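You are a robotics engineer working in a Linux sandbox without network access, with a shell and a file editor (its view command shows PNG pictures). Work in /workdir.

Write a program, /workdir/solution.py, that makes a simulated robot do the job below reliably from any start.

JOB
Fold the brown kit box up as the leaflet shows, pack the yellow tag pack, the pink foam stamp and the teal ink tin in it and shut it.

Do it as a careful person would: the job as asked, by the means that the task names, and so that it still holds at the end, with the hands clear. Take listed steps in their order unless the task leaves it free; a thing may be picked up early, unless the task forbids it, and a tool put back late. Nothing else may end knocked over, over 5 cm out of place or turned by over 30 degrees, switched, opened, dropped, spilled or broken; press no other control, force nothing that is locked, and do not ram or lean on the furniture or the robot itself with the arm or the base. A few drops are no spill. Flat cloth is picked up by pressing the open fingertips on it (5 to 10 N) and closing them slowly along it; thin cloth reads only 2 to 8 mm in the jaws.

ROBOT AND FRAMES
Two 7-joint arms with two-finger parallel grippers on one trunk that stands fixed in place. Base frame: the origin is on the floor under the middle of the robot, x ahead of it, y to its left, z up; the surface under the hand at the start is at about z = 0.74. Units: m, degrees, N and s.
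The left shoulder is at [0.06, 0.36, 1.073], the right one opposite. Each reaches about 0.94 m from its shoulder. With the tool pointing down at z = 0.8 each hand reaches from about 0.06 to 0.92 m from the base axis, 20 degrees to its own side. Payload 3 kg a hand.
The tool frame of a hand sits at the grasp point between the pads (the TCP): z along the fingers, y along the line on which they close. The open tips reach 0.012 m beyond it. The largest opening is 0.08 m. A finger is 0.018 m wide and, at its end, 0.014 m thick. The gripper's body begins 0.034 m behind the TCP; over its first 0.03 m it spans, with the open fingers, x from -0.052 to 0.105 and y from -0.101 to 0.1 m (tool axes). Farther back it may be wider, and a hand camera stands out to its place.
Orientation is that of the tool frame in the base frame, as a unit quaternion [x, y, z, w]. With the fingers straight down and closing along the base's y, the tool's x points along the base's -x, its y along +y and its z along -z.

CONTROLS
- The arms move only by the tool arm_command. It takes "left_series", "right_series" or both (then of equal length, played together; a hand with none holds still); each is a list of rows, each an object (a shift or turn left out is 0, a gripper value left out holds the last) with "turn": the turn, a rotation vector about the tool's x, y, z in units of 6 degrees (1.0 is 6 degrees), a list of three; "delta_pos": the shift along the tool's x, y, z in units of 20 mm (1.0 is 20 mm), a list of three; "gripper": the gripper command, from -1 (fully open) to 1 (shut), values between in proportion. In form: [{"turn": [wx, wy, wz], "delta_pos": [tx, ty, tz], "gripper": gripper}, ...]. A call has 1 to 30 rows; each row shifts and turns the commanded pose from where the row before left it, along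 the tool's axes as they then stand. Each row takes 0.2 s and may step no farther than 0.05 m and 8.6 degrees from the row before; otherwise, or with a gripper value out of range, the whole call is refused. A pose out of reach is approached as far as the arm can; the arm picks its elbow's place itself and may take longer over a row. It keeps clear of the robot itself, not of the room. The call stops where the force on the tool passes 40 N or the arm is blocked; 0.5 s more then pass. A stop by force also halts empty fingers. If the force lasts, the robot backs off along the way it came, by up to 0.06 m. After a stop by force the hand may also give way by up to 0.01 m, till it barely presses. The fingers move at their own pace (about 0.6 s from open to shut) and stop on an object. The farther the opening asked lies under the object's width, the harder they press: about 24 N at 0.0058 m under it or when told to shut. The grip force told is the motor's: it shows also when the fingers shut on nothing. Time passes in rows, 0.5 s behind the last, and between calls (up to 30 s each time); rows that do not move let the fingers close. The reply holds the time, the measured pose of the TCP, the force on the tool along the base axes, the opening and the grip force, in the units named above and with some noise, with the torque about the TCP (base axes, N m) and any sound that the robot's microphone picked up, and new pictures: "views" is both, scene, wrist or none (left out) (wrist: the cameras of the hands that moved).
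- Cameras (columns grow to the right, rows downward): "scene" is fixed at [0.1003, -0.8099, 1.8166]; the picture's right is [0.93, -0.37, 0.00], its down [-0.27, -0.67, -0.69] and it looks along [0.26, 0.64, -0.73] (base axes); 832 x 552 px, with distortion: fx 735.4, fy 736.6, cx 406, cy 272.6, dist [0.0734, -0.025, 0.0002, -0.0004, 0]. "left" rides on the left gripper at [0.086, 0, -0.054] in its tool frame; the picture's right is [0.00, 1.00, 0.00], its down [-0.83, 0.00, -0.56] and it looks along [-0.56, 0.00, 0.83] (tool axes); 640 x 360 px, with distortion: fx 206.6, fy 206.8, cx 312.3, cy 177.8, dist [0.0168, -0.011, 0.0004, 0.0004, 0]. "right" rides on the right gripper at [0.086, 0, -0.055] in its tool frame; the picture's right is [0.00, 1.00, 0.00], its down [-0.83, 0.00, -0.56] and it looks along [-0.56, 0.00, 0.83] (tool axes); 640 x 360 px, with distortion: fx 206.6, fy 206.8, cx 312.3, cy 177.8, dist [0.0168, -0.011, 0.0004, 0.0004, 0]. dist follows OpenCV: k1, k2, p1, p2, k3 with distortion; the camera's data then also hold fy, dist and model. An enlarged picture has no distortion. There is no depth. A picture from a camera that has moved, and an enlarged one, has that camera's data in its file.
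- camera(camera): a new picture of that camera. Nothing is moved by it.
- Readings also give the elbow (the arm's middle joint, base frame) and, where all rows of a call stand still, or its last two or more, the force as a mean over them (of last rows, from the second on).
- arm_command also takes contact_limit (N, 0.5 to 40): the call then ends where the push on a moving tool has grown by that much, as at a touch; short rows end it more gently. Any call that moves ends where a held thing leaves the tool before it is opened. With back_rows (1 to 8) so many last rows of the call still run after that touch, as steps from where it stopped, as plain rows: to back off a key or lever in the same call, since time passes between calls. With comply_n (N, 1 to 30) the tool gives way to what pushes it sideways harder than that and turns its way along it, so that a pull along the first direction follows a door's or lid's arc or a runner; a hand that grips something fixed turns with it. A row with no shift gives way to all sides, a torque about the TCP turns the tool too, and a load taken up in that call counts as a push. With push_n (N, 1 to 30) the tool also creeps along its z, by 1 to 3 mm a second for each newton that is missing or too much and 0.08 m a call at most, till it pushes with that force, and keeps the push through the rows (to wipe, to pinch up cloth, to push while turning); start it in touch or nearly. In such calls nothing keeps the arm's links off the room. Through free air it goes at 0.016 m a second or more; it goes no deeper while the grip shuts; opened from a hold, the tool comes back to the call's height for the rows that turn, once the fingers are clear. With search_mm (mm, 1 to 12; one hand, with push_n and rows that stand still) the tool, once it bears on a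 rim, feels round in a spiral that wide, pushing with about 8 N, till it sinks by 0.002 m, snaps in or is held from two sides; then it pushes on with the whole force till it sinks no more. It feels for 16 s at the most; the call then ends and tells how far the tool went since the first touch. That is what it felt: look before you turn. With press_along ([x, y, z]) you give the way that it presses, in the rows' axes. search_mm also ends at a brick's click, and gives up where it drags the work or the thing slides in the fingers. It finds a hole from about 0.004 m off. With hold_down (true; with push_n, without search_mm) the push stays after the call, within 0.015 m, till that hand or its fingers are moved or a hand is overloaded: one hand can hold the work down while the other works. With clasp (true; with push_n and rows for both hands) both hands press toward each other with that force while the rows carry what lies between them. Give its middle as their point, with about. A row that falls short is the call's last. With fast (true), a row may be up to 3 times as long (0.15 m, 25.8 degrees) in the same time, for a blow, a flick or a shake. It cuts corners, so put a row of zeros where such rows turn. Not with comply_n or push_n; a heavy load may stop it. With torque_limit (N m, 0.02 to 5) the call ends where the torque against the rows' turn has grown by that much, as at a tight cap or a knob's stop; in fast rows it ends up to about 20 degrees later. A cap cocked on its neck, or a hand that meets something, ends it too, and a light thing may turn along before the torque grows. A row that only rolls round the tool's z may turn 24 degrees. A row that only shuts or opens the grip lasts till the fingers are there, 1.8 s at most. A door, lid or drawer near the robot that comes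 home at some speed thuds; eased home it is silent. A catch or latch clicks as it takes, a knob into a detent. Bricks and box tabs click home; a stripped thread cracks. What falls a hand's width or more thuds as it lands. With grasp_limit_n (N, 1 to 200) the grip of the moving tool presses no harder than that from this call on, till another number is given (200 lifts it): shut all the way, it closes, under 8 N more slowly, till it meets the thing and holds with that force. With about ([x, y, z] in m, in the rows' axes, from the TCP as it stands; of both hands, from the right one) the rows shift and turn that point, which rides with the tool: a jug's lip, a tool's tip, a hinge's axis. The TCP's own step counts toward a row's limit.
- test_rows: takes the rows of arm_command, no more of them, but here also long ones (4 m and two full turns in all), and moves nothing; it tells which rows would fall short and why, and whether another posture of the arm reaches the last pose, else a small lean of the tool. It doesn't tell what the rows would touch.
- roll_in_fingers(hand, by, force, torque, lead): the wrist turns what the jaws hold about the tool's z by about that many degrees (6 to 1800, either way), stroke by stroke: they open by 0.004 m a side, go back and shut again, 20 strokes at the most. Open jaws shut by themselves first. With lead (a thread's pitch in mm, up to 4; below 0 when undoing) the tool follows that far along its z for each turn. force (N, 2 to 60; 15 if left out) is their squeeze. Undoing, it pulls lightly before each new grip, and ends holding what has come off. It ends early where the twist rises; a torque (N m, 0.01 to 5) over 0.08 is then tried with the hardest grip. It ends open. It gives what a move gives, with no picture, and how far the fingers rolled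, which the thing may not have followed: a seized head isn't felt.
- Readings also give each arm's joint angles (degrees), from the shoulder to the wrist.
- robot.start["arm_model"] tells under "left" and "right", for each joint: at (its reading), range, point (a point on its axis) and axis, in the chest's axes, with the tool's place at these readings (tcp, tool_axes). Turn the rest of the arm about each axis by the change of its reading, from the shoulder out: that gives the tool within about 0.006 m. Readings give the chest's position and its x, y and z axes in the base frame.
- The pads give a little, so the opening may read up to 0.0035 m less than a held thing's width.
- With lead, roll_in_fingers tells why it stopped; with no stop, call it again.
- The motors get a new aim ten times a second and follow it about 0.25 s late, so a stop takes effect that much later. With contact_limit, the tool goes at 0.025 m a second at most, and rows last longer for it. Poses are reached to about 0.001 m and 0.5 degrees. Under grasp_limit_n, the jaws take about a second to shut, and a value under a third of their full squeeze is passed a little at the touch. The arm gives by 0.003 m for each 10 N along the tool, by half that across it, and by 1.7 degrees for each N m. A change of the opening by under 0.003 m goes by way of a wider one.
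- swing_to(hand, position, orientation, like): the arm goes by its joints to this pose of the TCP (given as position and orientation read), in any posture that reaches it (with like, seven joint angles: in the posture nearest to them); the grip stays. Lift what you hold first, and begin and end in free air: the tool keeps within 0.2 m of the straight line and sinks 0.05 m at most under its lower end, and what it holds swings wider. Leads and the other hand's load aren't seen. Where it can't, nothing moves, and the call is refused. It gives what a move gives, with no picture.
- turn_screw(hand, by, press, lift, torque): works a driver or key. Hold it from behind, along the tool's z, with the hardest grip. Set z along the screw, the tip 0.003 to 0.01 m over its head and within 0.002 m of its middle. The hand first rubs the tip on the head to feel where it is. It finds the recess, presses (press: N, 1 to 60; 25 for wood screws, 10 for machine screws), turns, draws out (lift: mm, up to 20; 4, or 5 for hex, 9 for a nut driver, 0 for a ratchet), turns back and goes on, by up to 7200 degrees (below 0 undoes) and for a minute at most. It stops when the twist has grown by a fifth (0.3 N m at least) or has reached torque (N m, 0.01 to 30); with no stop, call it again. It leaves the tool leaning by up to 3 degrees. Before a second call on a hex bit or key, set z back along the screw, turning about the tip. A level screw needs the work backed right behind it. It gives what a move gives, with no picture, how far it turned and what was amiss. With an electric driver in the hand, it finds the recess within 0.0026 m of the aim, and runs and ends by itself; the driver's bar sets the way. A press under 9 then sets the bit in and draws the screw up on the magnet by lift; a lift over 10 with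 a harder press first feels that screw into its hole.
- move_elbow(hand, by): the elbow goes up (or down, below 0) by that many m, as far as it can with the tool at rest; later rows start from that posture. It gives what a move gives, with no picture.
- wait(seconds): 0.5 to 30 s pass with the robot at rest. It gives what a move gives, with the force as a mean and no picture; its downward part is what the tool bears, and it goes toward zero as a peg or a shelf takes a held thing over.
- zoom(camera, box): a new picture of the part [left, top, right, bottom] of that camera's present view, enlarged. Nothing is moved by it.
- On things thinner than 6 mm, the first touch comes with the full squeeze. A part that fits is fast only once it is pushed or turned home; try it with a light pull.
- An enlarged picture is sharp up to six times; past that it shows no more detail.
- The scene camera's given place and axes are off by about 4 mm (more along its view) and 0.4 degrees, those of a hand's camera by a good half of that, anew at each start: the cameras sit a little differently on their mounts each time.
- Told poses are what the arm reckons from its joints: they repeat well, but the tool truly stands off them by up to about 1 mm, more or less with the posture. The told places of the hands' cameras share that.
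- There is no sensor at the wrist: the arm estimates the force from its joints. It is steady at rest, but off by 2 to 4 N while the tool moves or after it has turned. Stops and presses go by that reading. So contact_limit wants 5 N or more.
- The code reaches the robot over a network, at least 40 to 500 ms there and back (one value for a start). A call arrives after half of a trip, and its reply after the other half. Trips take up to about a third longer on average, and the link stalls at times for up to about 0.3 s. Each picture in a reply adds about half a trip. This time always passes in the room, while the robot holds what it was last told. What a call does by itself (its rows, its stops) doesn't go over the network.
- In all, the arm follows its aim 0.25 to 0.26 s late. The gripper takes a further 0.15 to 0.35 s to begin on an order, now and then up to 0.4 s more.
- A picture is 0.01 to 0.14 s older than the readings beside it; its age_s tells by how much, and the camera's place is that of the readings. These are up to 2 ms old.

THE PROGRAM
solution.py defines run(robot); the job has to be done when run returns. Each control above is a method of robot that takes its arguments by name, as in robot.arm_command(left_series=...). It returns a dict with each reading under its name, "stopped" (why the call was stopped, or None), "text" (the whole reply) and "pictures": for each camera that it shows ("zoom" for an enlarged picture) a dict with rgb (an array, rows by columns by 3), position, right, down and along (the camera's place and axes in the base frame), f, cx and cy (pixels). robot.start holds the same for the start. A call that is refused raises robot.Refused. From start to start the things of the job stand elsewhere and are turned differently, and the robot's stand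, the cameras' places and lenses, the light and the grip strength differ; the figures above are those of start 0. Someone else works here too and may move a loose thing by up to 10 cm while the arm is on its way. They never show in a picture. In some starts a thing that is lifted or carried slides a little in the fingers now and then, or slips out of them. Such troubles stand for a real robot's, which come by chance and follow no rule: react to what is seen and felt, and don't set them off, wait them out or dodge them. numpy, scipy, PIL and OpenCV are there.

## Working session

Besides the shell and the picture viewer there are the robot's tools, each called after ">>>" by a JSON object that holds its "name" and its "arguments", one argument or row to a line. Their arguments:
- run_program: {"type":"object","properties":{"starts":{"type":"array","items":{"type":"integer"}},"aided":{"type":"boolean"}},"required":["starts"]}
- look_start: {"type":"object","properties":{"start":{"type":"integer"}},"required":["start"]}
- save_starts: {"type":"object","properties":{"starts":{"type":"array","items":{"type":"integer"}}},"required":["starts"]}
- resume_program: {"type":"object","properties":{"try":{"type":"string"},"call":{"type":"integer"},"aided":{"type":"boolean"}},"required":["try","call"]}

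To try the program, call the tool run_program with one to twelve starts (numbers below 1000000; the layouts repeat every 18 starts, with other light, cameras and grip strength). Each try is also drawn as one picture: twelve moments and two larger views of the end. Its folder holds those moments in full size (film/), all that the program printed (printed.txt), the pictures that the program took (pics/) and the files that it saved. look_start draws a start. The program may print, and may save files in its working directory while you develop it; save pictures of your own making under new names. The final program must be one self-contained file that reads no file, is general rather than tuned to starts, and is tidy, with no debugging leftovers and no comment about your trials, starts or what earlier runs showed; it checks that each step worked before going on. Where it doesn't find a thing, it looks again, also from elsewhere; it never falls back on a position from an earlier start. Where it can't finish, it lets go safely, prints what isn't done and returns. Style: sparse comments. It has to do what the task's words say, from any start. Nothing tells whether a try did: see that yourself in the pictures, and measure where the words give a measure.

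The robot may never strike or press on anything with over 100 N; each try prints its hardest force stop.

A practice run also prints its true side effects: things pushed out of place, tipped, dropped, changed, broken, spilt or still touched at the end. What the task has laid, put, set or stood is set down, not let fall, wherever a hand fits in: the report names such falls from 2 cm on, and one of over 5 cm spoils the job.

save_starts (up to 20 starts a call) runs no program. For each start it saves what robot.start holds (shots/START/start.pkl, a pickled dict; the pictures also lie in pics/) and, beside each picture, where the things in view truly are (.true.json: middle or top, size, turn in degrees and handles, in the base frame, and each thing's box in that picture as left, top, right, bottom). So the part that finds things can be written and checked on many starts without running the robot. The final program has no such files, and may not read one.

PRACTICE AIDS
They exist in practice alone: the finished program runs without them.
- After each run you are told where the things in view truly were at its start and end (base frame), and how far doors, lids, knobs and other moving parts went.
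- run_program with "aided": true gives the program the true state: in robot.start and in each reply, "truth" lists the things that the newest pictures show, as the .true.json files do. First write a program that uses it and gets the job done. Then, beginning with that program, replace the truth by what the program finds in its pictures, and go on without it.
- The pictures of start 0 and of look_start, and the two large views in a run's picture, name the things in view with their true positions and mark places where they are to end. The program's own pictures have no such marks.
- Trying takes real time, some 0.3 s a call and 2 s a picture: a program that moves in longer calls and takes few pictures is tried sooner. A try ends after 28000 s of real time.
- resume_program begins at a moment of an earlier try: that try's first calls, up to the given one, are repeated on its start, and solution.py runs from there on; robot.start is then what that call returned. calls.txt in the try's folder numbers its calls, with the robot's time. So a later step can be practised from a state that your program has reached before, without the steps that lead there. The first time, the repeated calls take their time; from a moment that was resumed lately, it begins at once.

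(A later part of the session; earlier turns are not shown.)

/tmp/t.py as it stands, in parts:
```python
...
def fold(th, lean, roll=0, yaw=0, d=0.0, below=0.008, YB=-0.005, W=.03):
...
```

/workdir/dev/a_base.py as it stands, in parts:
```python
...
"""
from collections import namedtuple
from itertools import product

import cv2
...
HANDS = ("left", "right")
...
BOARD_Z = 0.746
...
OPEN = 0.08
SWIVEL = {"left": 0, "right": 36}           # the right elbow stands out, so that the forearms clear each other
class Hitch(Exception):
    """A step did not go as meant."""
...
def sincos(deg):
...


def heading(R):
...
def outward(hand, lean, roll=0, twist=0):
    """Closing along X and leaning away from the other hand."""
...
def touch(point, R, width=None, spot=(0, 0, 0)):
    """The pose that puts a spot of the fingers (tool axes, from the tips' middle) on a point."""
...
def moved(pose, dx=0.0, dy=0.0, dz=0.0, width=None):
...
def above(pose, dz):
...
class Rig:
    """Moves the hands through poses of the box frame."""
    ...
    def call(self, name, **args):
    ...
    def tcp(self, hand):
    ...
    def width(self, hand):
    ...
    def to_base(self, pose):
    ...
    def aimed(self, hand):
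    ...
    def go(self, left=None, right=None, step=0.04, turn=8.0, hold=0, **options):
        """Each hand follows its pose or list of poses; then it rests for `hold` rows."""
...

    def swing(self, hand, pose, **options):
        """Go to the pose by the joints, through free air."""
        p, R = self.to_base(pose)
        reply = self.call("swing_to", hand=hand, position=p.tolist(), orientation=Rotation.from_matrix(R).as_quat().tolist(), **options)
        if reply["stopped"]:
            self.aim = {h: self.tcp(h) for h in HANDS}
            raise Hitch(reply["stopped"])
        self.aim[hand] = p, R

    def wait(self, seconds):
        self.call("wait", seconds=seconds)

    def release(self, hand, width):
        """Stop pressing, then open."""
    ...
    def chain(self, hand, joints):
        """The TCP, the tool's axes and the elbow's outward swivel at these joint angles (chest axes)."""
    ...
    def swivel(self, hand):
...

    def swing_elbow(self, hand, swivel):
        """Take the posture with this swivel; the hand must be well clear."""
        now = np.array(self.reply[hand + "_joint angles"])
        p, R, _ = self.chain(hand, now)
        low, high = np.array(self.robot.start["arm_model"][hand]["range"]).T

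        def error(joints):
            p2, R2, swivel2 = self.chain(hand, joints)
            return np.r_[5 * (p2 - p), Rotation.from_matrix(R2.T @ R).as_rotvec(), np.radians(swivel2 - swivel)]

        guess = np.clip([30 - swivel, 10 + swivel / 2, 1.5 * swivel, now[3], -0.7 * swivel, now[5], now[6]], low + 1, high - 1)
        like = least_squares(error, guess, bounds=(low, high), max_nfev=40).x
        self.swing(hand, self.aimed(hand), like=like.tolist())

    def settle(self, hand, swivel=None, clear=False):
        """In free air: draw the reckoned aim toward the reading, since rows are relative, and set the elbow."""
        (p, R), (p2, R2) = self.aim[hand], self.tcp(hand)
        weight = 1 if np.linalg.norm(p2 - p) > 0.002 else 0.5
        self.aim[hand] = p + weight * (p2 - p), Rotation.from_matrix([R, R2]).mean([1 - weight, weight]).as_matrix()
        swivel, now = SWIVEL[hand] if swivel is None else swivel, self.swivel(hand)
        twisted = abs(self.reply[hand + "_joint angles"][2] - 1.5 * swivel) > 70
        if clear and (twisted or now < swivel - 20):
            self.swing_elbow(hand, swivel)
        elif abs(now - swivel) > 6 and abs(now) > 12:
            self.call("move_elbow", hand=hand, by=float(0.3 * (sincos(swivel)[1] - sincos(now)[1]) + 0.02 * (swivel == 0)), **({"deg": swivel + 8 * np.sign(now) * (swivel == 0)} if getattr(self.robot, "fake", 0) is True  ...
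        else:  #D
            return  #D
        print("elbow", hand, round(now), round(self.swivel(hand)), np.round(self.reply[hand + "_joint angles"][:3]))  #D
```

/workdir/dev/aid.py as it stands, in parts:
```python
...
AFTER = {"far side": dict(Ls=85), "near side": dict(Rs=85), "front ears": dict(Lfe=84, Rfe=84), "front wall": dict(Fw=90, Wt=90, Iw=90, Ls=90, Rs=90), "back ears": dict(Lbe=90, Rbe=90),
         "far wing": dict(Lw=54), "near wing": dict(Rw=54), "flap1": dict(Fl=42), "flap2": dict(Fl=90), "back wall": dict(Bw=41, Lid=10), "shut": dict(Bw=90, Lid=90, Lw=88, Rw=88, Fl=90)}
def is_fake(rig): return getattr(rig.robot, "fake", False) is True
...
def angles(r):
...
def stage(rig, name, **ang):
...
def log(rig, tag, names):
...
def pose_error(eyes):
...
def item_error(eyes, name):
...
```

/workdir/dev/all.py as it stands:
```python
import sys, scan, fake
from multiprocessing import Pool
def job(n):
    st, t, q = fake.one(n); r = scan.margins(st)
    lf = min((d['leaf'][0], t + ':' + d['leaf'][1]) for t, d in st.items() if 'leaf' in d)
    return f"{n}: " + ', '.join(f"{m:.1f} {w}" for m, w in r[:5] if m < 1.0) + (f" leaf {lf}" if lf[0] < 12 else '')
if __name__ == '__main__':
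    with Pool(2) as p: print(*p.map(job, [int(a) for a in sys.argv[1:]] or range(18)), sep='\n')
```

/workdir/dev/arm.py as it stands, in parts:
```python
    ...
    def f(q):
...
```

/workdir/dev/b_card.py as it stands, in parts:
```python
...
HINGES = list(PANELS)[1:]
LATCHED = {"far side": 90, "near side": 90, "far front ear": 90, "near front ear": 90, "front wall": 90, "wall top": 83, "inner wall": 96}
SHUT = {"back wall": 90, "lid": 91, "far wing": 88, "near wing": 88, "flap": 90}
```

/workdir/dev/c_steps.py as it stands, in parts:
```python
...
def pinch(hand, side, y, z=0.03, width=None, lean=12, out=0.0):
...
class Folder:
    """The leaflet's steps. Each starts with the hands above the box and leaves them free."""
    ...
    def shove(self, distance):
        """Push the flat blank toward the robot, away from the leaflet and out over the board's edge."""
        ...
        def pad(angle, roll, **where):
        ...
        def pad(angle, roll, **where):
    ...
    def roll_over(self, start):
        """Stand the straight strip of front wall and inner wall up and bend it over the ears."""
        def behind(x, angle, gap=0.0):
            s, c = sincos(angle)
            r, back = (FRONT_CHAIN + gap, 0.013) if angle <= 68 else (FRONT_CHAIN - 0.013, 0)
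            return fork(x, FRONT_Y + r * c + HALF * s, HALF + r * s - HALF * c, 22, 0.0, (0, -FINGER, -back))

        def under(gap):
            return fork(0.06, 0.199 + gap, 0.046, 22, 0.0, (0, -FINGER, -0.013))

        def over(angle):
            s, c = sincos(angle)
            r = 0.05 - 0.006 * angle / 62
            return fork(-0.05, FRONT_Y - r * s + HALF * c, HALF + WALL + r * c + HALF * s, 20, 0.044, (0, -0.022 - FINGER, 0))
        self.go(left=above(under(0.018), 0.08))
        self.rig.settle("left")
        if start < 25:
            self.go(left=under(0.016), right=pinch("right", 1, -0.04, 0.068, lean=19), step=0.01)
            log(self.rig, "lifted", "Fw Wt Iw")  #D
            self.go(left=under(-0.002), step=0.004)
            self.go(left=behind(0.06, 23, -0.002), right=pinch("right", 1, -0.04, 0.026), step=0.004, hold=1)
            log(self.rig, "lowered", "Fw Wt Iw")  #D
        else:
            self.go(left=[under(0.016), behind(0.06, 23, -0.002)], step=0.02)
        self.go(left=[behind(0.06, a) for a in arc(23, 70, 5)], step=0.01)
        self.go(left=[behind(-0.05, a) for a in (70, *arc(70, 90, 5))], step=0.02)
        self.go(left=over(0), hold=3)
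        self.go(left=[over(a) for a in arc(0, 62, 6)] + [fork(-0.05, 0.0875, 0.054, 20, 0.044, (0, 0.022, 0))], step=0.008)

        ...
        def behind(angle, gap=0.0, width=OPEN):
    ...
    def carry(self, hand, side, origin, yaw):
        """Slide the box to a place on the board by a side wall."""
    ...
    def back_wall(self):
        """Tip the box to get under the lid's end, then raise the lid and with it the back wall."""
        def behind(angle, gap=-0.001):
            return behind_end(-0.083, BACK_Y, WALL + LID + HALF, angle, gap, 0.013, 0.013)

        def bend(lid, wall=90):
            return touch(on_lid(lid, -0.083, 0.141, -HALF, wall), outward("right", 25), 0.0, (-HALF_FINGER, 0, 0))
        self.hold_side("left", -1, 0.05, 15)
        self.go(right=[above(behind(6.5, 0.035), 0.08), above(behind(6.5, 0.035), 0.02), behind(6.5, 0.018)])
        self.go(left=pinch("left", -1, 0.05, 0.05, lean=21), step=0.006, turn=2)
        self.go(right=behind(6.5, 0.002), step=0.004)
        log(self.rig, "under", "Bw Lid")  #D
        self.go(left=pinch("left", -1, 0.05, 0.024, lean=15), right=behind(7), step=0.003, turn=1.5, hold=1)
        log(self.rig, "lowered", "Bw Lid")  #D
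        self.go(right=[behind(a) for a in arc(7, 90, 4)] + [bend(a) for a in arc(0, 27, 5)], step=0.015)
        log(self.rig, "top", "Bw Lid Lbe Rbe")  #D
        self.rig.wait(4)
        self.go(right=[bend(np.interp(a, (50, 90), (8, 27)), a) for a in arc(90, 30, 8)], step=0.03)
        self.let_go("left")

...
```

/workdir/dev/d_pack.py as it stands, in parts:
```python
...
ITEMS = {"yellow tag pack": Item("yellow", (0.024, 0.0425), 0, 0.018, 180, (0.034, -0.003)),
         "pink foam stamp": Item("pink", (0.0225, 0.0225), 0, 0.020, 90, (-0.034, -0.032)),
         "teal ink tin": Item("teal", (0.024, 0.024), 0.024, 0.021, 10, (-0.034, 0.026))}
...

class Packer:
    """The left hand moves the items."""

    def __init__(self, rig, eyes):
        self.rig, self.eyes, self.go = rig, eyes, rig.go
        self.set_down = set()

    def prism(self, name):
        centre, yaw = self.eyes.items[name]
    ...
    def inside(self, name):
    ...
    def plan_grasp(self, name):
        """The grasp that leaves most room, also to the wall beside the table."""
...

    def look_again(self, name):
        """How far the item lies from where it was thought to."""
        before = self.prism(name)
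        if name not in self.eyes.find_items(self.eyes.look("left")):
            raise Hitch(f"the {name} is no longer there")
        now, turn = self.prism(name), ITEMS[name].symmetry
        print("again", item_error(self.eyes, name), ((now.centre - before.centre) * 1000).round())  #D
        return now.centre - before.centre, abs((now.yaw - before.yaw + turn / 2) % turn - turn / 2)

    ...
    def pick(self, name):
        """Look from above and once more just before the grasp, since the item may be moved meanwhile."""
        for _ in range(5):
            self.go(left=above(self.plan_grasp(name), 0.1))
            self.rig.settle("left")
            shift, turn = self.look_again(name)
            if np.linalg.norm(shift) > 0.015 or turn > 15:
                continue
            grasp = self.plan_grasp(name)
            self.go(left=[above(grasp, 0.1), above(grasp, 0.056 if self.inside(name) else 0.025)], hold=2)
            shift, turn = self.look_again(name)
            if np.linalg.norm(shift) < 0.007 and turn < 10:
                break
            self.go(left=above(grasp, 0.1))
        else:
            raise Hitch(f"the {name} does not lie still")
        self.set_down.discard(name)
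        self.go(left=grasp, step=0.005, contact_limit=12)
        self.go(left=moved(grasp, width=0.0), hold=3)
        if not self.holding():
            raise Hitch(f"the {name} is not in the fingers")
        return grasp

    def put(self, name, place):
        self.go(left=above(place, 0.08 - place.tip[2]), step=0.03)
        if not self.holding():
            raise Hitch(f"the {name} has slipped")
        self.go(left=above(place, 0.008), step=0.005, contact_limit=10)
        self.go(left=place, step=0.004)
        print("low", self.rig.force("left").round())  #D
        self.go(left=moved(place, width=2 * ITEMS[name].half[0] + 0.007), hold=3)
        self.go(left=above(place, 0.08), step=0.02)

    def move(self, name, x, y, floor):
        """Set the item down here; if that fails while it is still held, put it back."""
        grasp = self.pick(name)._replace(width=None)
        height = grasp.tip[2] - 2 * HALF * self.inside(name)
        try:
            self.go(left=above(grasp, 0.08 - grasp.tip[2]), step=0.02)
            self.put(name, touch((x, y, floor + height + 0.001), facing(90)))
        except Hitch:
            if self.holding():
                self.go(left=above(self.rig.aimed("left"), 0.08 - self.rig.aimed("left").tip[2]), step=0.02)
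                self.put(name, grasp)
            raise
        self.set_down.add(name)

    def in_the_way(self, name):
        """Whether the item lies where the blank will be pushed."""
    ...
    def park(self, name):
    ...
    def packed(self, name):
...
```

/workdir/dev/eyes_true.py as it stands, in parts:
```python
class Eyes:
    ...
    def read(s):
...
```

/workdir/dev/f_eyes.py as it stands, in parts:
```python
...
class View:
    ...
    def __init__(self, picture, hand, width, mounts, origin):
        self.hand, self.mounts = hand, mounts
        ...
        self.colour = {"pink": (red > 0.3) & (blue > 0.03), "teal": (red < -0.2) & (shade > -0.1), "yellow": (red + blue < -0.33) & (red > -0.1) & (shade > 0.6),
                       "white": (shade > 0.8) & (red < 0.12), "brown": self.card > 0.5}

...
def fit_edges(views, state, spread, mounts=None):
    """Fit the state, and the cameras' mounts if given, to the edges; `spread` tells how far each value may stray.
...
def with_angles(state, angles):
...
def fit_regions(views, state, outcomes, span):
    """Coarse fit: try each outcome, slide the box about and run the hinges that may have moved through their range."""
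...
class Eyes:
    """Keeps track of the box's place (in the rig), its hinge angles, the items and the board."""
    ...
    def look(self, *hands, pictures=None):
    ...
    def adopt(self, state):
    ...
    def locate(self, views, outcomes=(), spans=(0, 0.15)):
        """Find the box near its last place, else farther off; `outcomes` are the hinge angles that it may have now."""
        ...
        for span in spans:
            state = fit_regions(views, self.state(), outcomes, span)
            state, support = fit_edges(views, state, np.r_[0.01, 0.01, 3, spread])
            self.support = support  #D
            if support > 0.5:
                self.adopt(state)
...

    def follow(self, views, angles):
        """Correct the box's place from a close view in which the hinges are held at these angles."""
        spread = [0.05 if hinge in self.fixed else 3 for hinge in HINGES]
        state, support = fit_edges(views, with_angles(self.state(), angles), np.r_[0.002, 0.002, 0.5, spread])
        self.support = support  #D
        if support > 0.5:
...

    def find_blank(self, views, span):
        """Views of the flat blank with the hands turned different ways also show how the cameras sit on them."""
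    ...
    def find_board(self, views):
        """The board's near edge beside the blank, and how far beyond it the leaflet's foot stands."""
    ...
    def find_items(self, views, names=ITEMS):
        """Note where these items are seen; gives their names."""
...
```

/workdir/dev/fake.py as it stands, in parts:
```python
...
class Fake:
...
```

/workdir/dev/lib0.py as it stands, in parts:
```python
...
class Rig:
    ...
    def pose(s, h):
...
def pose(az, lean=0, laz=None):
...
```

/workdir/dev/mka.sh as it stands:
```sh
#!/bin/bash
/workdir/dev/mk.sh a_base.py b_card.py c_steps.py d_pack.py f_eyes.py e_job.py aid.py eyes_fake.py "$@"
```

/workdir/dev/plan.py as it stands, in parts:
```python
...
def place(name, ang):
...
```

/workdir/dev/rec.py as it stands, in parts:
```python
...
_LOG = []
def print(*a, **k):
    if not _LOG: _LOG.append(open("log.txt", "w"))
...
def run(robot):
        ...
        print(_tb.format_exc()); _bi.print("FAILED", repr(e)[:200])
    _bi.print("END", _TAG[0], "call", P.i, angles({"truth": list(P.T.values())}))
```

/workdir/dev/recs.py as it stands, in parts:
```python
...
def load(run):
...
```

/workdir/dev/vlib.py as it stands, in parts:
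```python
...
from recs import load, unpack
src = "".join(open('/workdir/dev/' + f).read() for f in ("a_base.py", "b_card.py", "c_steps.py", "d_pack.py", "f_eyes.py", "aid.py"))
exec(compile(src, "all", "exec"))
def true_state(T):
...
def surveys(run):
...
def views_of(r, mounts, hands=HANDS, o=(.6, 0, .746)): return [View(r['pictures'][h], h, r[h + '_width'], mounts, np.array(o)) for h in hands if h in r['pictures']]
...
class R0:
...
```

```bash
cd /workdir/dev; cp -r /workdir/dev /tmp/dev_054; python3 - <<'E'
import re
def sub(f, a, b, n=1):
    s=open(f).read(); assert s.count(a)>=1, (f,a); open(f,'w').write(s.replace(a,b) if n==0 else s.replace(a,b,n))
# --- rig
sub('a_base.py','from collections import namedtuple\n','from collections import namedtuple\nfrom contextlib import suppress\n')
s=open('a_base.py').read()
i=s.index('    def swing(self, hand, pose'); j=s.index('    def wait(self')
s=s[:i]+s[j:]
i=s.index('    def swing_elbow'); j=s.index('    def settle')
s=s[:i]+'''    def swing(self, hand, pose):
        """Go to the pose by the joints, into the usual posture; the hand must be well clear."""
        now, swivel, (p, R) = np.array(self.reply[hand + "_joint angles"]), SWIVEL[hand], self.to_base(pose)
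        target = p + self.chain(hand, now)[0] - self.tcp(hand)[0]
        low, high = np.array(self.robot.start["arm_model"][hand]["range"]).T

        def error(joints):
            p2, R2, swivel2 = self.chain(hand, joints)
            return np.r_[5 * (p2 - target), Rotation.from_matrix(R2.T @ R).as_rotvec(), np.radians(swivel2 - swivel)]
        guess = np.clip([30 - swivel, 10 + swivel / 2, 1.5 * swivel, now[3], -0.7 * swivel, now[5], now[6]], low + 1, high - 1)
        like = least_squares(error, guess, bounds=(low, high), max_nfev=40).x
        reply = self.call("swing_to", hand=hand, position=p.tolist(), orientation=Rotation.from_matrix(R).as_quat().tolist(), like=like.tolist())
        if reply["stopped"]:
            self.aim = {h: self.tcp(h) for h in HANDS}
            raise Hitch(reply["stopped"])
        self.aim[hand] = p, R

'''+s[j:]
s=s.replace('def settle(self, hand, swivel=None, clear=False):','def settle(self, hand, clear=False):').replace('swivel, now = SWIVEL[hand] if swivel is None else swivel, self.swivel(hand)','swivel, now = SWIVEL[hand], self.swivel(hand)').replace('self.swing_elbow(hand, swivel)','self.swing(hand, self.aimed(hand))')
open('a_base.py','w').write(s)
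# --- folding
sub('c_steps.py','right=pinch("right", 1, -0.04, 0.026), step=0.004, hold=1)','right=pinch("right", 1, -0.04, 0.026), step=0.004, hold=1, contact_limit=28)')
sub('c_steps.py','right=behind(7), step=0.003, turn=1.5, hold=1)','right=behind(7), step=0.003, turn=1.5, hold=1, contact_limit=28)')
# --- packing
sub('d_pack.py','''    def look_again(self, name):''','''    def withdraw(self):
        """Up, and to the middle of the board."""
        now = self.rig.aimed("left")
        raised = above(now, max(0, 0.08 - now.tip[2]))
        self.go(left=raised, step=0.02)
        self.go(left=in_lane(raised), step=0.03)

    def travel(self, pose):
        self.withdraw()
        self.go(left=in_lane(pose), step=0.03)
        self.rig.settle("left")
        self.go(left=pose, step=0.03)

    def look_again(self, name):''')
sub('d_pack.py','''class Packer:''','''def in_lane(pose):
    """Along the middle of the board the hand can travel and turn clear of the leaflet, and the elbow clear of the wall."""
    return moved(pose, dx=np.clip(pose.tip[0], 0, 0.034) - pose.tip[0])


class Packer:''')
sub('d_pack.py','''            self.go(left=above(self.plan_grasp(name), 0.1))
            self.rig.settle("left")
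''','''            self.travel(above(self.plan_grasp(name), 0.1))
            self.rig.settle("left")
''')
sub('d_pack.py','''                break
            self.go(left=above(grasp, 0.1))
''','''                break
''')
sub('d_pack.py','self.go(left=above(place, 0.08 - place.tip[2]), step=0.03)','self.travel(above(place, 0.08 - place.tip[2]))')
sub('d_pack.py','''            self.go(left=above(grasp, 0.08 - grasp.tip[2]), step=0.02)
''','')
sub('d_pack.py','''                self.go(left=above(self.rig.aimed("left"), 0.08 - self.rig.aimed("left").tip[2]), step=0.02)
''','')
# --- eyes
sub('f_eyes.py','"white": (shade > 0.8) & (red < 0.12)','"white": (shade > 0.5) & (red < 0.12)')
sub('f_eyes.py','''            state = fit_regions(views, self.state(), outcomes, span)
            state, support = fit_edges(views, state, np.r_[0.01, 0.01, 3, spread])
''','''            coarse = fit_regions(views, self.state(), outcomes, span)
            starts = coarse, np.r_[self.state()[:3], coarse[3:]]
            state, support = max((fit_edges(views, start, np.r_[0.01, 0.01, 3, spread]) for start in starts), key=lambda fit: fit[1])
''')
sub('f_eyes.py','''        state, support = fit_edges(views, with_angles(self.state(), angles), np.r_[0.002, 0.002, 0.5, spread])
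''','''        starts = [with_angles(self.state(), angles) + np.pad((0, dy, turn), (0, len(HINGES))) for dy, turn in product((0, 0.004), (0, 3))]
        state, support = max((fit_edges(views, start, np.r_[0.003, 0.003, 2, spread]) for start in starts), key=lambda fit: fit[1])
''')
E
cat > fb.py <<'E'
from vlib import *
for run in sys.argv[1:]:
    S = surveys(run); rig = R0(); eyes = Eyes(rig); rig.robot = type('x', (), {'T': {}})()
    P=[s for s in S if s[1] is None]
    V = views_of(S[0][2], eyes.mounts); eyes.find_blank(V, .2); V2=[v for s in P[1:3] for v in views_of(s[2], eyes.mounts, [h for h in HANDS if h in s[2]['pictures']])][:2]; eyes.find_blank(V + V2, 0)
    k=[k for k,s in enumerate(S) if s[1]=='ramp'][0]; i,tag,r,T=S[k]; eyes.fixed=LATCHED; rig.robot.T=T
    for d in ((0,0,0),(0,-.004,-3),(0.003,.003,1)):
        eyes.adopt(true_state(S[k-1][3])+np.pad(d,(0,14))); V=views_of(r,eyes.mounts,['left'],o=rig.origin); b=(eyes.state()-true_state(T))[:3]*(1000,1000,1)
        t0=time.time(); eyes.follow(V,{**SHUT,'lid':66}); print(run,b.round(1),pose_error(eyes),'%.1f'%(time.time()-t0))
E
export OMP_NUM_THREADS=1; python3 fb.py 054_start0 054_start7 054_start8 054_start14 052_start8 052_start14 052_start16
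```

```text
054_start0 [-0.4 -5.2 -3.9] sup0.68 err-2.0,1.8,-0.7 Fl:93~87 0.8
054_start0 [-0.4 -9.2 -6.9] sup0.59 err-2.0,1.6,-0.6  1.1
054_start0 [ 2.6 -2.2 -2.9] sup0.75 err-1.9,1.7,-0.5 Fl:93~87 0.9
054_start7 [-0.  -2.3 -1.4] sup0.78 err-1.1,1.0,-0.2 Fl:93~86 0.7
054_start7 [-0.  -6.3 -4.4] sup0.77 err-1.3,1.1,-0.4 Fl:93~86 0.7
054_start7 [ 3.   0.7 -0.4] sup0.79 err-0.9,0.9,0.0 Fl:93~86 0.8
054_start8 [-0.4 -1.5 -1.2] sup0.80 err0.3,0.2,0.1  0.5
054_start8 [-0.4 -5.5 -4.2] sup0.80 err0.3,0.1,0.0  0.7
054_start8 [ 2.6  1.5 -0.2] sup0.79 err0.3,0.2,0.2  0.5
054_start14 [-2.3 -2.4 -0.9] sup0.57 err-0.3,0.7,0.5 Fl:93~87 0.7
054_start14 [-2.3 -6.4 -3.9] sup0.68 err0.5,0.2,-0.0  0.9
054_start14 [0.7 0.6 0.1] sup0.57 err1.2,0.8,0.3  0.7
052_start8 [-2.2 -4.6 -1.4] sup0.76 err0.1,-0.9,0.3  0.8
052_start8 [-2.2 -8.6 -4.4] sup0.71 err0.1,-1.0,0.3  0.9
052_start8 [ 0.8 -1.6 -0.4] sup0.74 err0.2,-0.9,0.3  0.6
052_start14 [-1.  -1.9 -1.7] sup0.76 err1.5,2.2,-0.3  0.8
052_start14 [-1.  -5.9 -4.7] sup0.76 err1.5,2.2,-0.3  1.0
052_start14 [ 2.   1.1 -0.7] sup0.77 err1.6,2.1,-0.2  0.8
052_start16 [-1.1 -2.1 -0.9] sup0.78 err-0.6,0.4,-0.3  0.6
052_start16 [-1.1 -6.1 -3.9] sup0.78 err-0.6,0.4,-0.3  0.8
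052_start16 [1.9 0.9 0.1] sup0.77 err-0.5,0.5,-0.2  1.4
```

```bash
cd /workdir/dev; cat > e_job.py <<'E'


# ---------------------------------------------------------------- the job

OPENED = {"back wall": 42, "lid": 11}       # where the raised lid comes to rest


class Job:
    def __init__(self, robot):
        self.rig = Rig(robot)
        self.eyes = Eyes(self.rig)
        self.fold, self.packer = Folder(self.rig, self.eyes), Packer(self.rig, self.eyes)
        self.views, self.lid_moved = [], False

    def stand_back(self, **views):
        """Lift the hands clear, take them to their viewing poses and set the elbows."""
        rig = self.rig
        try:
            if rig.aimed("left").tip[1] > 0.22:
                self.packer.withdraw()
            rig.go(**{hand: above(rig.aimed(hand), max(0, 0.085 - rig.aimed(hand).tip[2])) for hand in views})
            rig.go(hold=1, **views)
        except Hitch as hitch:
            print(f"on the way to a view: {hitch}")
            for hand, view in views.items():
                with suppress(Hitch):
                    rig.go(**{hand: moved(rig.aimed(hand), dz=max(0.01, 0.1 - rig.aimed(hand).tip[2]), width=OPEN)})
                rig.swing(hand, view)
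        for hand in views:
            rig.settle(hand, clear=True)

    def box_views(self, rise=0.0):
        x, up = np.clip(0.53 - self.rig.origin[0], -0.01, 0.07), self.lid_moved
        self.stand_back(left=touch((x, 0.11 + rise / 2, 0.16 + rise), outward("left", 3), OPEN),
                        right=touch((x, -0.2 - 0.1 * up - rise / 2, 0.16 + 0.04 * up + rise), outward("right", 3), OPEN))
        return self.eyes.look(*HANDS)

    def survey(self, *outcomes):
        """Find the box and its hinge angles, if need be from higher up."""
        for rise in (0, 0.05, 0.1):
            try:
                self.views = self.box_views(rise)
            except Hitch as hitch:
                print(f"looking at the box: {hitch}")
                continue
            if self.eyes.locate(self.views, outcomes):
                return
        raise Hitch("the box is not to be seen")

    def seek(self, *names):
        """Look for these items from one place after another."""
        rig, missing = self.rig, set(names)
        for x, y, z, lean in ((0.56, 0.33, 0.18, -22), (0.52, 0.2, 0.16, -8), (0.6, 0.38, 0.12, -15), (0.56, 0.05, 0.18, 0)):
            if missing:
                tip = rig.axes.T @ ((x, y, BOARD_Z + z) - rig.origin)
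                self.stand_back(left=touch(np.minimum(tip, (0.07, 1, 1)), outward("left", lean), OPEN))
                missing -= self.eyes.find_items(self.eyes.look("left"))
        if missing:
            raise Hitch("not to be seen: " + ", ".join(missing))

    def check_item(self, name):
        self.survey(*[OPENED] * self.lid_moved)
        if name not in self.eyes.find_items(self.views[:1]):
            self.seek(name)
        print("item", name, item_error(self.eyes, name), (self.packer.prism(name).centre * 1000).round())  #D

    def loosen(self):
        """Let go of whatever the fingers press on, without dragging it."""
        for hand in HANDS:
            if self.rig.reply[hand + "_finger_force"] > 2 and self.rig.width(hand) > 0.001:
                with suppress(Hitch):
                    self.rig.release(hand, min(OPEN, max(0.03, self.rig.width(hand) + 0.01)))

    def attempt(self, name, act, done, look, tries=3):
        """Act and look until it is done; tells whether it is."""
        for _ in range(tries):
            if done():
                break
            stage(self.rig, name)  #D
            try:
                act()
            except Hitch as hitch:
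                print(f"{name}: {hitch}")
                self.loosen()
            stage(self.rig, name + ">", **AFTER.get(name, {}))  #D
            look()
            log(self.rig, "== " + name + " " + pose_error(self.eyes), None)  #D
        return done()

    def crease(self, name, act, station, least, *outcomes):
        """A folding step at its station: done when these hinges rest beyond their least angles."""
        def act_there():
            station()
            stage(self.rig, name)  #D
            act()
        if not self.attempt(name, act_there, lambda: all(self.eyes.angle[hinge] > angle for hinge, angle in least.items()),
                            lambda: self.survey(*outcomes), 4):
            raise Hitch(f"{name} did not stay up")

    def inset(self):
        edge, axes = self.eyes.board
        return (self.rig.origin - edge) @ axes[:, 0]

    def line(self, inset, y):
        """Where the line this far in from the board's near edge has this y."""
        (x0, y0, _), (s, c) = self.eyes.board[0], sincos(heading(self.eyes.board[1]))
        return x0 + (inset - (y - y0) * s) / c

    def handy_x(self, y, to_leaflet):
        farthest = min(self.line(self.eyes.leaflet - to_leaflet, y + dy) for dy in (-0.2, 0.13))
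        return max(min(0.56, farthest), *(self.line(0.1, y + dy) for dy in (-0.08, 0.08)))

    def station(self, hand, side, x, y, yaw, near=0.01):
        """Each group of steps has a place where the arms reach well and keep clear of each other; gives the way to get there."""
        rig, origin = self.rig, np.array([x, y, BOARD_Z])
        return lambda: self.attempt("carry", lambda: self.fold.carry(hand, side, origin, yaw),
                                    lambda: np.linalg.norm(rig.origin - origin) < near and abs(heading(rig.axes) - yaw) < 4, self.survey)

    def begin(self):
        eyes = self.eyes
        views = eyes.look(*HANDS, pictures=self.rig.robot.start["pictures"])
        if not eyes.find_blank(views, 0.2):
            views = self.box_views(0.15)
            if not eyes.find_blank(views, 0.25):
                raise Hitch("the blank is not to be seen")
        closer = self.box_views()
        if not (eyes.find_blank(views + closer, 0) or eyes.find_blank(closer, 0.15)):
            raise Hitch("the blank is not to be seen")
        log(self.rig, "== begin " + pose_error(eyes), None)  #D
        eyes.find_board(views + closer)
        print("board", ((eyes.board[0] - self.rig.origin) @ self.rig.axes * 1000).round(), round(heading(eyes.board[1]) - heading(self.rig.axes), 1), round(eyes.leaflet, 3))  #D
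        self.home_y, self.home_yaw = self.rig.origin[1], heading(eyes.board[1])
        self.seek(*set(ITEMS) - eyes.find_items(views + closer))

    def make_room(self):
        for name in ITEMS:
            if not self.attempt("park", lambda: self.packer.park(name), lambda: not self.packer.in_the_way(name), lambda: self.check_item(name), 5):
                raise Hitch(f"the {name} lies in the way")

    def sides(self):
        def station():
            self.attempt("shove", lambda: self.fold.shove(self.inset() - 0.1), lambda: self.inset() < 0.108, self.survey)
        for end, act in (("far", self.fold.far_side), ("near", self.fold.near_side)):
            self.crease(f"{end} side", act, station, {f"{end} side": 70}, {f"{end} side": 85, f"{end} front ear": -12, f"{end} back ear": -12})

    def tray_station(self):
        y = min(self.home_y, -0.04)
        return self.station("right", 1, self.handy_x(y, 0.212), y, max(self.home_yaw, 0))

    def front_ears(self):
        ears = ("far front ear", "near front ear")
        self.crease("front ears", self.fold.front_ears, self.tray_station(), dict.fromkeys(ears, 70), dict.fromkeys(ears, 86))

    def front_wall(self):
        self.crease("front wall", self.fold.front_wall, self.tray_station(), {"front wall": 75, "wall top": 60},
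                    LATCHED, {"front wall": 46, "wall top": 54, "inner wall": 58})
        self.eyes.fixed = LATCHED
        self.eyes.locate(self.views)

    def back_ears(self):
        ears = ("far back ear", "near back ear")
        self.crease("back ears", self.fold.back_ears, self.tray_station(), dict.fromkeys(ears, 75), dict.fromkeys(ears, 90))

    def wings_and_flap(self):
        y = min(self.home_y + 0.1, 0.06)
        station = self.station("left", 1, self.line(0.097, y - 0.2), y, min(self.home_yaw, 0))
        self.crease("far wing", self.fold.far_wing, station, {"far wing": 38}, {"far wing": 54})
        self.crease("near wing", self.fold.near_wing, station, {"near wing": 38}, {"near wing": 54})
        station = self.station("left", -1, self.handy_x(y, 0.182), y, 0, 0.025)
        self.crease("flap", self.fold.start_flap, station, {"flap": 22}, {"flap": 41})
        self.crease("flap crease", self.fold.crease_flap, station, {"flap": 76}, {"flap": 90})

    def back_wall(self):
        def act():
            self.lid_moved = True
            self.fold.back_wall()
        y = max(self.home_y - 0.14, -0.075)
        self.crease("back wall", act, self.station("left", -1, self.handy_x(y, 0.182), y, 3), {"back wall": 25}, OPENED)

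    def pack(self):
        packer = self.packer
        for name in ITEMS:
            self.attempt("pack", lambda: packer.pack(name), lambda: packer.packed(name), lambda: self.check_item(name), 6)
            if not packer.inside(name):
                raise Hitch(f"the {name} is not in the box")

    def shut(self):
        eyes = self.eyes
        if not self.attempt("shut", self.fold.shut, lambda: eyes.angle["back wall"] + eyes.angle["lid"] > 173,
                            lambda: self.survey(SHUT, OPENED, {"back wall": 70, "lid": 40}), 1):
            raise Hitch("the lid did not stay shut")

    def run(self):
        stages = {"finding the things": self.begin, "making room": self.make_room, "sides up": self.sides, "front ears in": self.front_ears,
                  "front wall up and latched": self.front_wall, "back ears in": self.back_ears, "wings and flap up": self.wings_and_flap,
                  "back wall up": self.back_wall, "packing": self.pack, "shutting the lid": self.shut}
        for index, work in enumerate(stages.values()):
            try:
                work()
            except Hitch as hitch:
                print(f"Giving up: {hitch}. Not done: {', '.join(list(stages)[index:])}.")
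                self.loosen()
                for hand in HANDS:
                    with suppress(Hitch):
                        self.rig.go(**{hand: above(self.rig.aimed(hand), max(0, 0.16 - self.rig.aimed(hand).tip[2]))})
                return
        print("The box is folded, packed and shut.")


def run(robot):
    Job(robot).run()
E
sed -i 's/"flap1": dict/"flap": dict/; s/"flap2": dict/"flap crease": dict/' aid.py
sed -i 's/_bi.print("END", _TAG\[0\]/_bi.print("END", _LAST[0][:90], _TAG[0]/; s/^def print(\*a, \*\*k):/_LAST = [""]\ndef print(*a, **k):\n    _LAST[0] = " ".join(map(str, a))/' rec.py
export OMP_NUM_THREADS=1; ./mka.sh; python3 all.py
```

```text
0: 0.4 pack:wall, 0.7 backwa:arm, 0.7 backea:rq4 leaf (7, 'back ears:rbody')
1:  leaf (9, 'shove:rblock')
2: 0.2 backwa:arm, 0.7 pack:lq4, 0.7 backea:rq4, 1.0 pack:wall leaf (4, 'back ears:rbody')
3:  leaf (9, 'shove:rblock')
4:  leaf (8, 'front ears:lbody')
5:  leaf (9, 'shove:rblock')
6: 0.5 backwa:arm, 0.6 pack:wall, 1.0 pack:lq4 leaf (9, 'shove:rblock')
7: 0.5 backwa:arm, 0.9 backea:rq4 leaf (9, 'shove:rblock')
8:  leaf (9, 'shove:rblock')
9: 0.8 start:wall leaf (9, 'shove:rblock')
10: 0.4 start:wall leaf (9, 'shove:rblock')
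11:  leaf (9, 'shove:rblock')
12:  leaf (9, 'shove:rblock')
13: 0.3 backwa:arm leaf (9, 'shove:rblock')
14: 0.7 pack:wall leaf (9, 'shove:rblock')
15:  leaf (9, 'shove:rblock')
16:  leaf (9, 'shove:rblock')
17: 0.8 start:wall leaf (5, 'back ears:rbody')
```

```bash
cd /workdir/dev; cat > rp.py <<'E'
"""random item places + all seek poses in the kinematic stand-in"""
import sys, io, contextlib, scan
from fake import *
from multiprocessing import Pool
def job(a):
    n, seed = a; m = scan.mod(); f = Fake(n); rng = np.random.default_rng(seed); f.gaps = False
    with contextlib.redirect_stdout(io.StringIO()):
        j = m.Job(f); f.gaps = True; j.begin(); f.gaps = False
        if seed % 2:
            y = max(j.home_y - 0.14, -0.075); j.eyes.adopt(np.r_[j.handy_x(y, .182), y, 3, np.zeros(14)]); m.stage(j.rig, "pre", Ls=90, Rs=90, Fw=90, Wt=90, Iw=90, Bw=42, Lid=10); j.lid_moved = True; j.survey()
        f.gaps = True; out = []
        for k in m.ITEMS:
            p, yaw = j.eyes.items[k]; t = rng.uniform(0, 6.28); p = p + rng.uniform(0, .1) * np.array([np.cos(t), np.sin(t), 0]); p[1] = min(p[1], f.wall - .12)
            j.eyes.items[k] = p, rng.uniform(0, 360); out.append(p[:2].round(2).tolist())
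            m.stage(j.rig, "pack"); (j.packer.pack if seed % 2 else j.packer.park)(k); m.stage(j.rig, "pack>"); j.check_item(k)
            f.stats[k[0] + str(out[-1])] = f.stats.pop("pack")
        m.stage(j.rig, "seek"); j.eyes.find_items = lambda v: set()
        with contextlib.suppress(m.Hitch): j.seek("x")
        j.survey()
    o = []
    for tag, d in f.stats.items():
        for k, (v, e) in d.items():
            if k == 'wall' and v < 25 or k == 'leaf' and v < 10 or k[0] == 'J' and v < 6 or k[:3] == 'err' and v < -1 or k == 'arm' and v < 10: o.append(f'{tag}:{k}={v:.0f}{e}')
    return f'{a} ' + ' '.join(o) if o else ''
if __name__ == '__main__':
    with Pool(2) as p: print(*filter(None, p.map(job, [(n, s + 2 * n) for n in range(18) for s in range(int(sys.argv[1]))])), sep='\n')
E
export OMP_NUM_THREADS=1; time python3 rp.py 4
```

```text
(0, 2) t[0.52, 0.42]:wall=23cam
(0, 3) t[0.5, 0.41]:wall=16cam
(1, 4) y[0.88, 0.32]:errl=-909 y[0.88, 0.32]:wall=-267cam
(1, 5) pack>:errl=-163 pack>:Jl=6q4 y[0.86, 0.26]:errl=-234 y[0.86, 0.26]:Jl=0q5 y[0.86, 0.26]:leaf=0lbody
(2, 4) y[0.73, 0.21]:leaf=6lblock
(2, 5) y[0.71, 0.15]:leaf=0lbody
(2, 6) pack>:wall=-10l4 y[0.64, 0.22]:leaf=9lbody p[0.32, 0.37]:Jl=0q4 p[0.32, 0.37]:wall=-205l4
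(4, 8) p[0.71, 0.27]:leaf=2lblock
(4, 9) p[0.7, 0.29]:leaf=8lblock
(5, 13) y[0.69, 0.17]:leaf=8lbody
(6, 12) p[0.53, 0.42]:wall=17body
(6, 13) y[0.67, 0.21]:leaf=3lblock p[0.51, 0.41]:wall=17cam
(7, 14) pack>:wall=15l4 t[0.62, 0.2]:wall=3l4
(9, 18) y[0.5, 0.37]:wall=-9l4
(10, 20) start:wall=15body
(10, 21) start:wall=15body
(10, 22) start:wall=15body
(10, 23) start:wall=15body
(11, 22) p[0.7, 0.15]:leaf=8lbody
(13, 28) y[0.71, 0.25]:leaf=0lbody
(14, 28) p[0.63, 0.47]:wall=10l4 t[0.87, 0.2]:errl=-55 t[0.87, 0.2]:Jl=5q4 t[0.87, 0.2]:leaf=0lbody
(14, 29) p[0.62, 0.48]:wall=16body
(14, 31) p[0.56, 0.48]:wall=14body t[0.82, 0.27]:leaf=7lbody
(15, 32) y[0.73, 0.37]:wall=17l4 t[0.76, 0.21]:leaf=0lf1
(16, 32) p[0.77, 0.48]:wall=16body
(16, 33) p[0.8, 0.48]:wall=19cam
(16, 35) t[0.62, 0.48]:wall=25cam
(17, 34) t[0.75, 0.16]:leaf=0lbody
(17, 36) y[0.67, 0.38]:wall=22l4
real	0m58.767s
user	1m54.634s
sys	0m0.243s
```

```bash
cd /workdir/runs; grep -h "^elbow left" 054_*/log.txt | cut -d' ' -f3,4 | tr '\n' ';'; cd ../dev; python3 - <<'E'
from recs import *
import fake
for run,a,b in (('054_start0',272,290),('054_start14',242,258)):
    E=load(run)
    for i in range(a,b):
        n,kw,r,tag=E[i]
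        if n!='camera':
            R=Rot.from_quat(r['left_orientation']).as_matrix(); print(i,n[:5],np.round(r['left_position'],2),'az%.0f'%np.degrees(np.arctan2(R[1,0],R[0,0])),'sw%.0f'%fake.swivel(np.array(r['left_joint angles'])),r['left_elbow'][1], end=' | ')
    print()
E
```

```text
-16 -10;-14 -9;272 arm_c [0.67 0.31 0.86] az169 sw-16 0.265 | 273 move_ [0.67 0.31 0.86] az169 sw-10 0.293 | 275 arm_c [0.67 0.31 0.79] az171 sw-10 0.2859 | 277 arm_c [0.67 0.31 0.76] az171 sw-10 0.2839 | 278 arm_c [0.67 0.31 0.76] az171 sw-10 0.2848 | 279 arm_c [0.67 0.31 0.84] az171 sw-10 0.292 | 280 arm_c [0.6  0.12 0.84] az133 sw-5 0.249 | 281 arm_c [0.6  0.12 0.84] az133 sw-5 0.249 | 282 arm_c [0.6  0.12 0.84] az133 sw-5 0.249 | 283 arm_c [0.6  0.12 0.84] az133 sw-5 0.2499 | 284 arm_c [0.53 0.04 0.92] az93 sw0 0.2701 | 287 arm_c [0.53 0.04 0.92] az93 sw0 0.271 | 288 arm_c [0.4  0.31 1.  ] az-176 sw5 0.3951 | 
242 arm_c [0.69 0.38 0.86] az156 sw-7 0.337 | 244 arm_c [0.68 0.38 0.79] az156 sw-7 0.335 | 246 arm_c [0.68 0.38 0.76] az156 sw-7 0.336 | 247 arm_c [0.68 0.38 0.76] az156 sw-7 0.336 | 248 arm_c [0.68 0.38 0.84] az156 sw-7 0.333 | 249 arm_c [ 0.66 -0.08  0.84] az91 sw3 0.1931 | 250 arm_c [ 0.66 -0.08  0.77] az91 sw4 0.186 | 251 arm_c [ 0.66 -0.08  0.77] az91 sw4 0.1851 | 252 arm_c [ 0.66 -0.08  0.77] az91 sw4 0.1841 | 253 arm_c [ 0.66 -0.08  0.85] az91 sw4 0.1959 | 254 arm_c [ 0.66 -0.08  0.85] az91 sw4 0.1958 | 255 arm_c [0.61 0.04 0.92] az90 sw2 0.265 | 
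```

```bash
cd /workdir/dev; python3 - <<'E'
def sub(f, a, b, n=1):
    s=open(f).read(); assert s.count(a)>=1, (f,a); open(f,'w').write(s.replace(a,b) if n==0 else s.replace(a,b,n))
sub('a_base.py','''    def swing(self, hand, pose):
        """Go to the pose by the joints, into the usual posture; the hand must be well clear."""
        now, swivel, (p, R) = np.array(self.reply[hand + "_joint angles"]), SWIVEL[hand], self.to_base(pose)
''','''    def swing(self, hand, pose, inward=0):
        """Go to the pose by the joints, into the usual posture or with the elbow more inward; the hand must be well clear."""
        now, swivel, (p, R) = np.array(self.reply[hand + "_joint angles"]), SWIVEL[hand] - inward, self.to_base(pose)
''')
sub('d_pack.py','''    def travel(self, pose):
        self.withdraw()
        self.go(left=in_lane(pose), step=0.03)
        self.rig.settle("left")
        self.go(left=pose, step=0.03)
''','''    def travel(self, pose):
        self.withdraw()
        self.go(left=[in_lane(pose), pose], step=0.03)

    def hover(self, pose):
        """Go there with the empty hand, turning the elbow away from the wall on the way."""
        self.withdraw()
        self.go(left=above(self.rig.aimed("left"), max(0, 0.13 - self.rig.aimed("left").tip[2]))._replace(width=pose.width))
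        self.rig.swing("left", above(in_lane(pose), 0.03), inward=10 if pose.tip[1] > 0.15 else 0)
        self.go(left=pose, hold=1)
''')
sub('d_pack.py','''            self.travel(above(self.plan_grasp(name), 0.1))
''','''            self.hover(above(self.plan_grasp(name), 0.1))
''')
sub('d_pack.py','''can travel and turn clear of the leaflet, and the elbow clear of the wall.''','''can travel and turn clear of the leaflet.''')
sub('e_job.py','''            if rig.aimed("left").tip[1] > 0.22:''','''            if (rig.aimed("left").tip[:2] > (0.04, 0.22)).all():''')
sub('rp.py',"p[1] = min(p[1], f.wall - .12)","p[1] = min(p[1], f.wall - .12); p[0] = np.clip(p[0], .36, .83); p[1] += .1 * (p[1] < f.c[1] + .27 and p[0] > f.c[0] + .08)")
E
export OMP_NUM_THREADS=1; ./mka.sh; time python3 rp.py 4; python3 all.py 0 2 6 9 10 14 17
```

```text
(0, 2) t[0.52, 0.42]:wall=23cam
(0, 3) t[0.5, 0.41]:wall=16cam
(2, 5) pack>:errl=-6 pack>:Jl=0q1 pack>:wall=-30l3 p[0.39, 0.3]:errl=-18 p[0.39, 0.3]:Jl=0q1 p[0.39, 0.3]:wall=-8l4
(2, 6) p[0.36, 0.37]:errl=-5 p[0.36, 0.37]:Jl=1q4 p[0.36, 0.37]:wall=-52l4
(2, 7) pack>:errl=-5 pack>:Jl=0q1 pack>:wall=-30l3 p[0.4, 0.33]:errl=-15 p[0.4, 0.33]:Jl=0q1 p[0.4, 0.33]:wall=-8l4
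(6, 12) p[0.53, 0.42]:wall=17body t[0.41, 0.35]:wall=-45l4
(6, 13) pack>:Jl=4q1 pack>:wall=-26l4 y[0.67, 0.31]:leaf=8lbody p[0.51, 0.41]:wall=17cam t[0.41, 0.36]:Jl=0q1 t[0.41, 0.36]:wall=-30l4
(6, 14) t[0.42, 0.29]:wall=9l4
(6, 15) pack>:Jl=4q1 pack>:wall=-26l4 t[0.41, 0.33]:Jl=0q1 t[0.41, 0.33]:wall=-28l4
(7, 14) pack>:wall=18cam t[0.62, 0.2]:wall=18cam
(10, 20) start:wall=24body
(10, 21) start:wall=24body
(10, 22) start:wall=24body
(10, 23) start:wall=24body
(14, 29) p[0.62, 0.48]:wall=16body
(14, 31) p[0.56, 0.48]:wall=14body
(16, 32) p[0.77, 0.48]:wall=16body
(16, 33) p[0.8, 0.48]:wall=19cam
(16, 35) t[0.62, 0.48]:wall=25cam
0: -1.0 pack:errl, -1.0 pack>>:errl, -0.7 pack>>:wall, 0.0 backwa:arm, 0.0 pack:lq1 leaf (7, 'back ears:rbody')
2: -1.0 pack:errl, -1.0 pack>>:errl, -0.8 pack>>:wall, -0.4 pack:wall, 0.0 pack:lq1 leaf (4, 'back ears:rbody')
6: -0.8 pack:wall, -0.7 pack>>:wall, 0.0 pack:lq1, 0.3 backwa:arm, 0.4 pack>>:lq1 leaf (9, 'shove:rblock')
9: 0.8 start:wall leaf (9, 'shove:rblock')
10: 0.6 start:wall leaf (9, 'shove:rblock')
14: 0.7 pack:wall leaf (9, 'shove:rblock')
17: 0.8 start:wall leaf (5, 'back ears:rbody')
real	0m56.121s
user	1m49.236s
sys	0m0.189s
```

```bash
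cd /workdir/dev; python3 - <<'E'
def sub(f, a, b, n=1):
    s=open(f).read(); assert s.count(a)>=1, (f,a); open(f,'w').write(s.replace(a,b) if n==0 else s.replace(a,b,n))
sub('a_base.py','''    def swing(self, hand, pose, inward=0):
        """Go to the pose by the joints, into the usual posture or with the elbow more inward; the hand must be well clear."""
        now, swivel, (p, R) = np.array(self.reply[hand + "_joint angles"]), SWIVEL[hand] - inward, self.to_base(pose)
''','''    def swing(self, hand, pose):
        """Go to the pose by the joints, into the usual posture; the hand must be well clear."""
        now, swivel, (p, R) = np.array(self.reply[hand + "_joint angles"]), SWIVEL[hand], self.to_base(pose)
''')
sub('d_pack.py',', inward=10 if pose.tip[1] > 0.15 else 0)',')')
sub('d_pack.py','turning the elbow away from the wall on the way.','by the joints, so that the elbow stays off the wall.')
E
export OMP_NUM_THREADS=1; ./mka.sh; time python3 rp.py 4 | sed -E 's/ [^ ]*wall=[12][0-9](cam|body)//g' | grep ' .*:'; python3 all.py 0 2 6 9 10 14 17
```

```text
(2, 6) p[0.36, 0.37]:Jl=1q4 p[0.36, 0.37]:wall=-8l4
(6, 13) y[0.67, 0.31]:leaf=8lbody p[0.51,
0: 0.3 backwa:arm, 0.4 pack:wall, 0.7 backea:rq4 leaf (7, 'back ears:rbody')
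2: 0.1 backwa:arm, 0.6 pack:lq4, 0.7 backea:rq4 leaf (4, 'back ears:rbody')
6: 0.3 backwa:arm, 0.6 pack:wall, 0.9 pack:lq4 leaf (9, 'shove:rblock')
9: 0.8 start:wall leaf (9, 'shove:rblock')
10: 0.6 start:wall leaf (9, 'shove:rblock')
14: 0.7 pack:wall leaf (9, 'shove:rblock')
17: 0.8 start:wall leaf (5, 'back ears:rbody')
real	0m53.107s
user	1m42.144s
sys	0m0.183s
```

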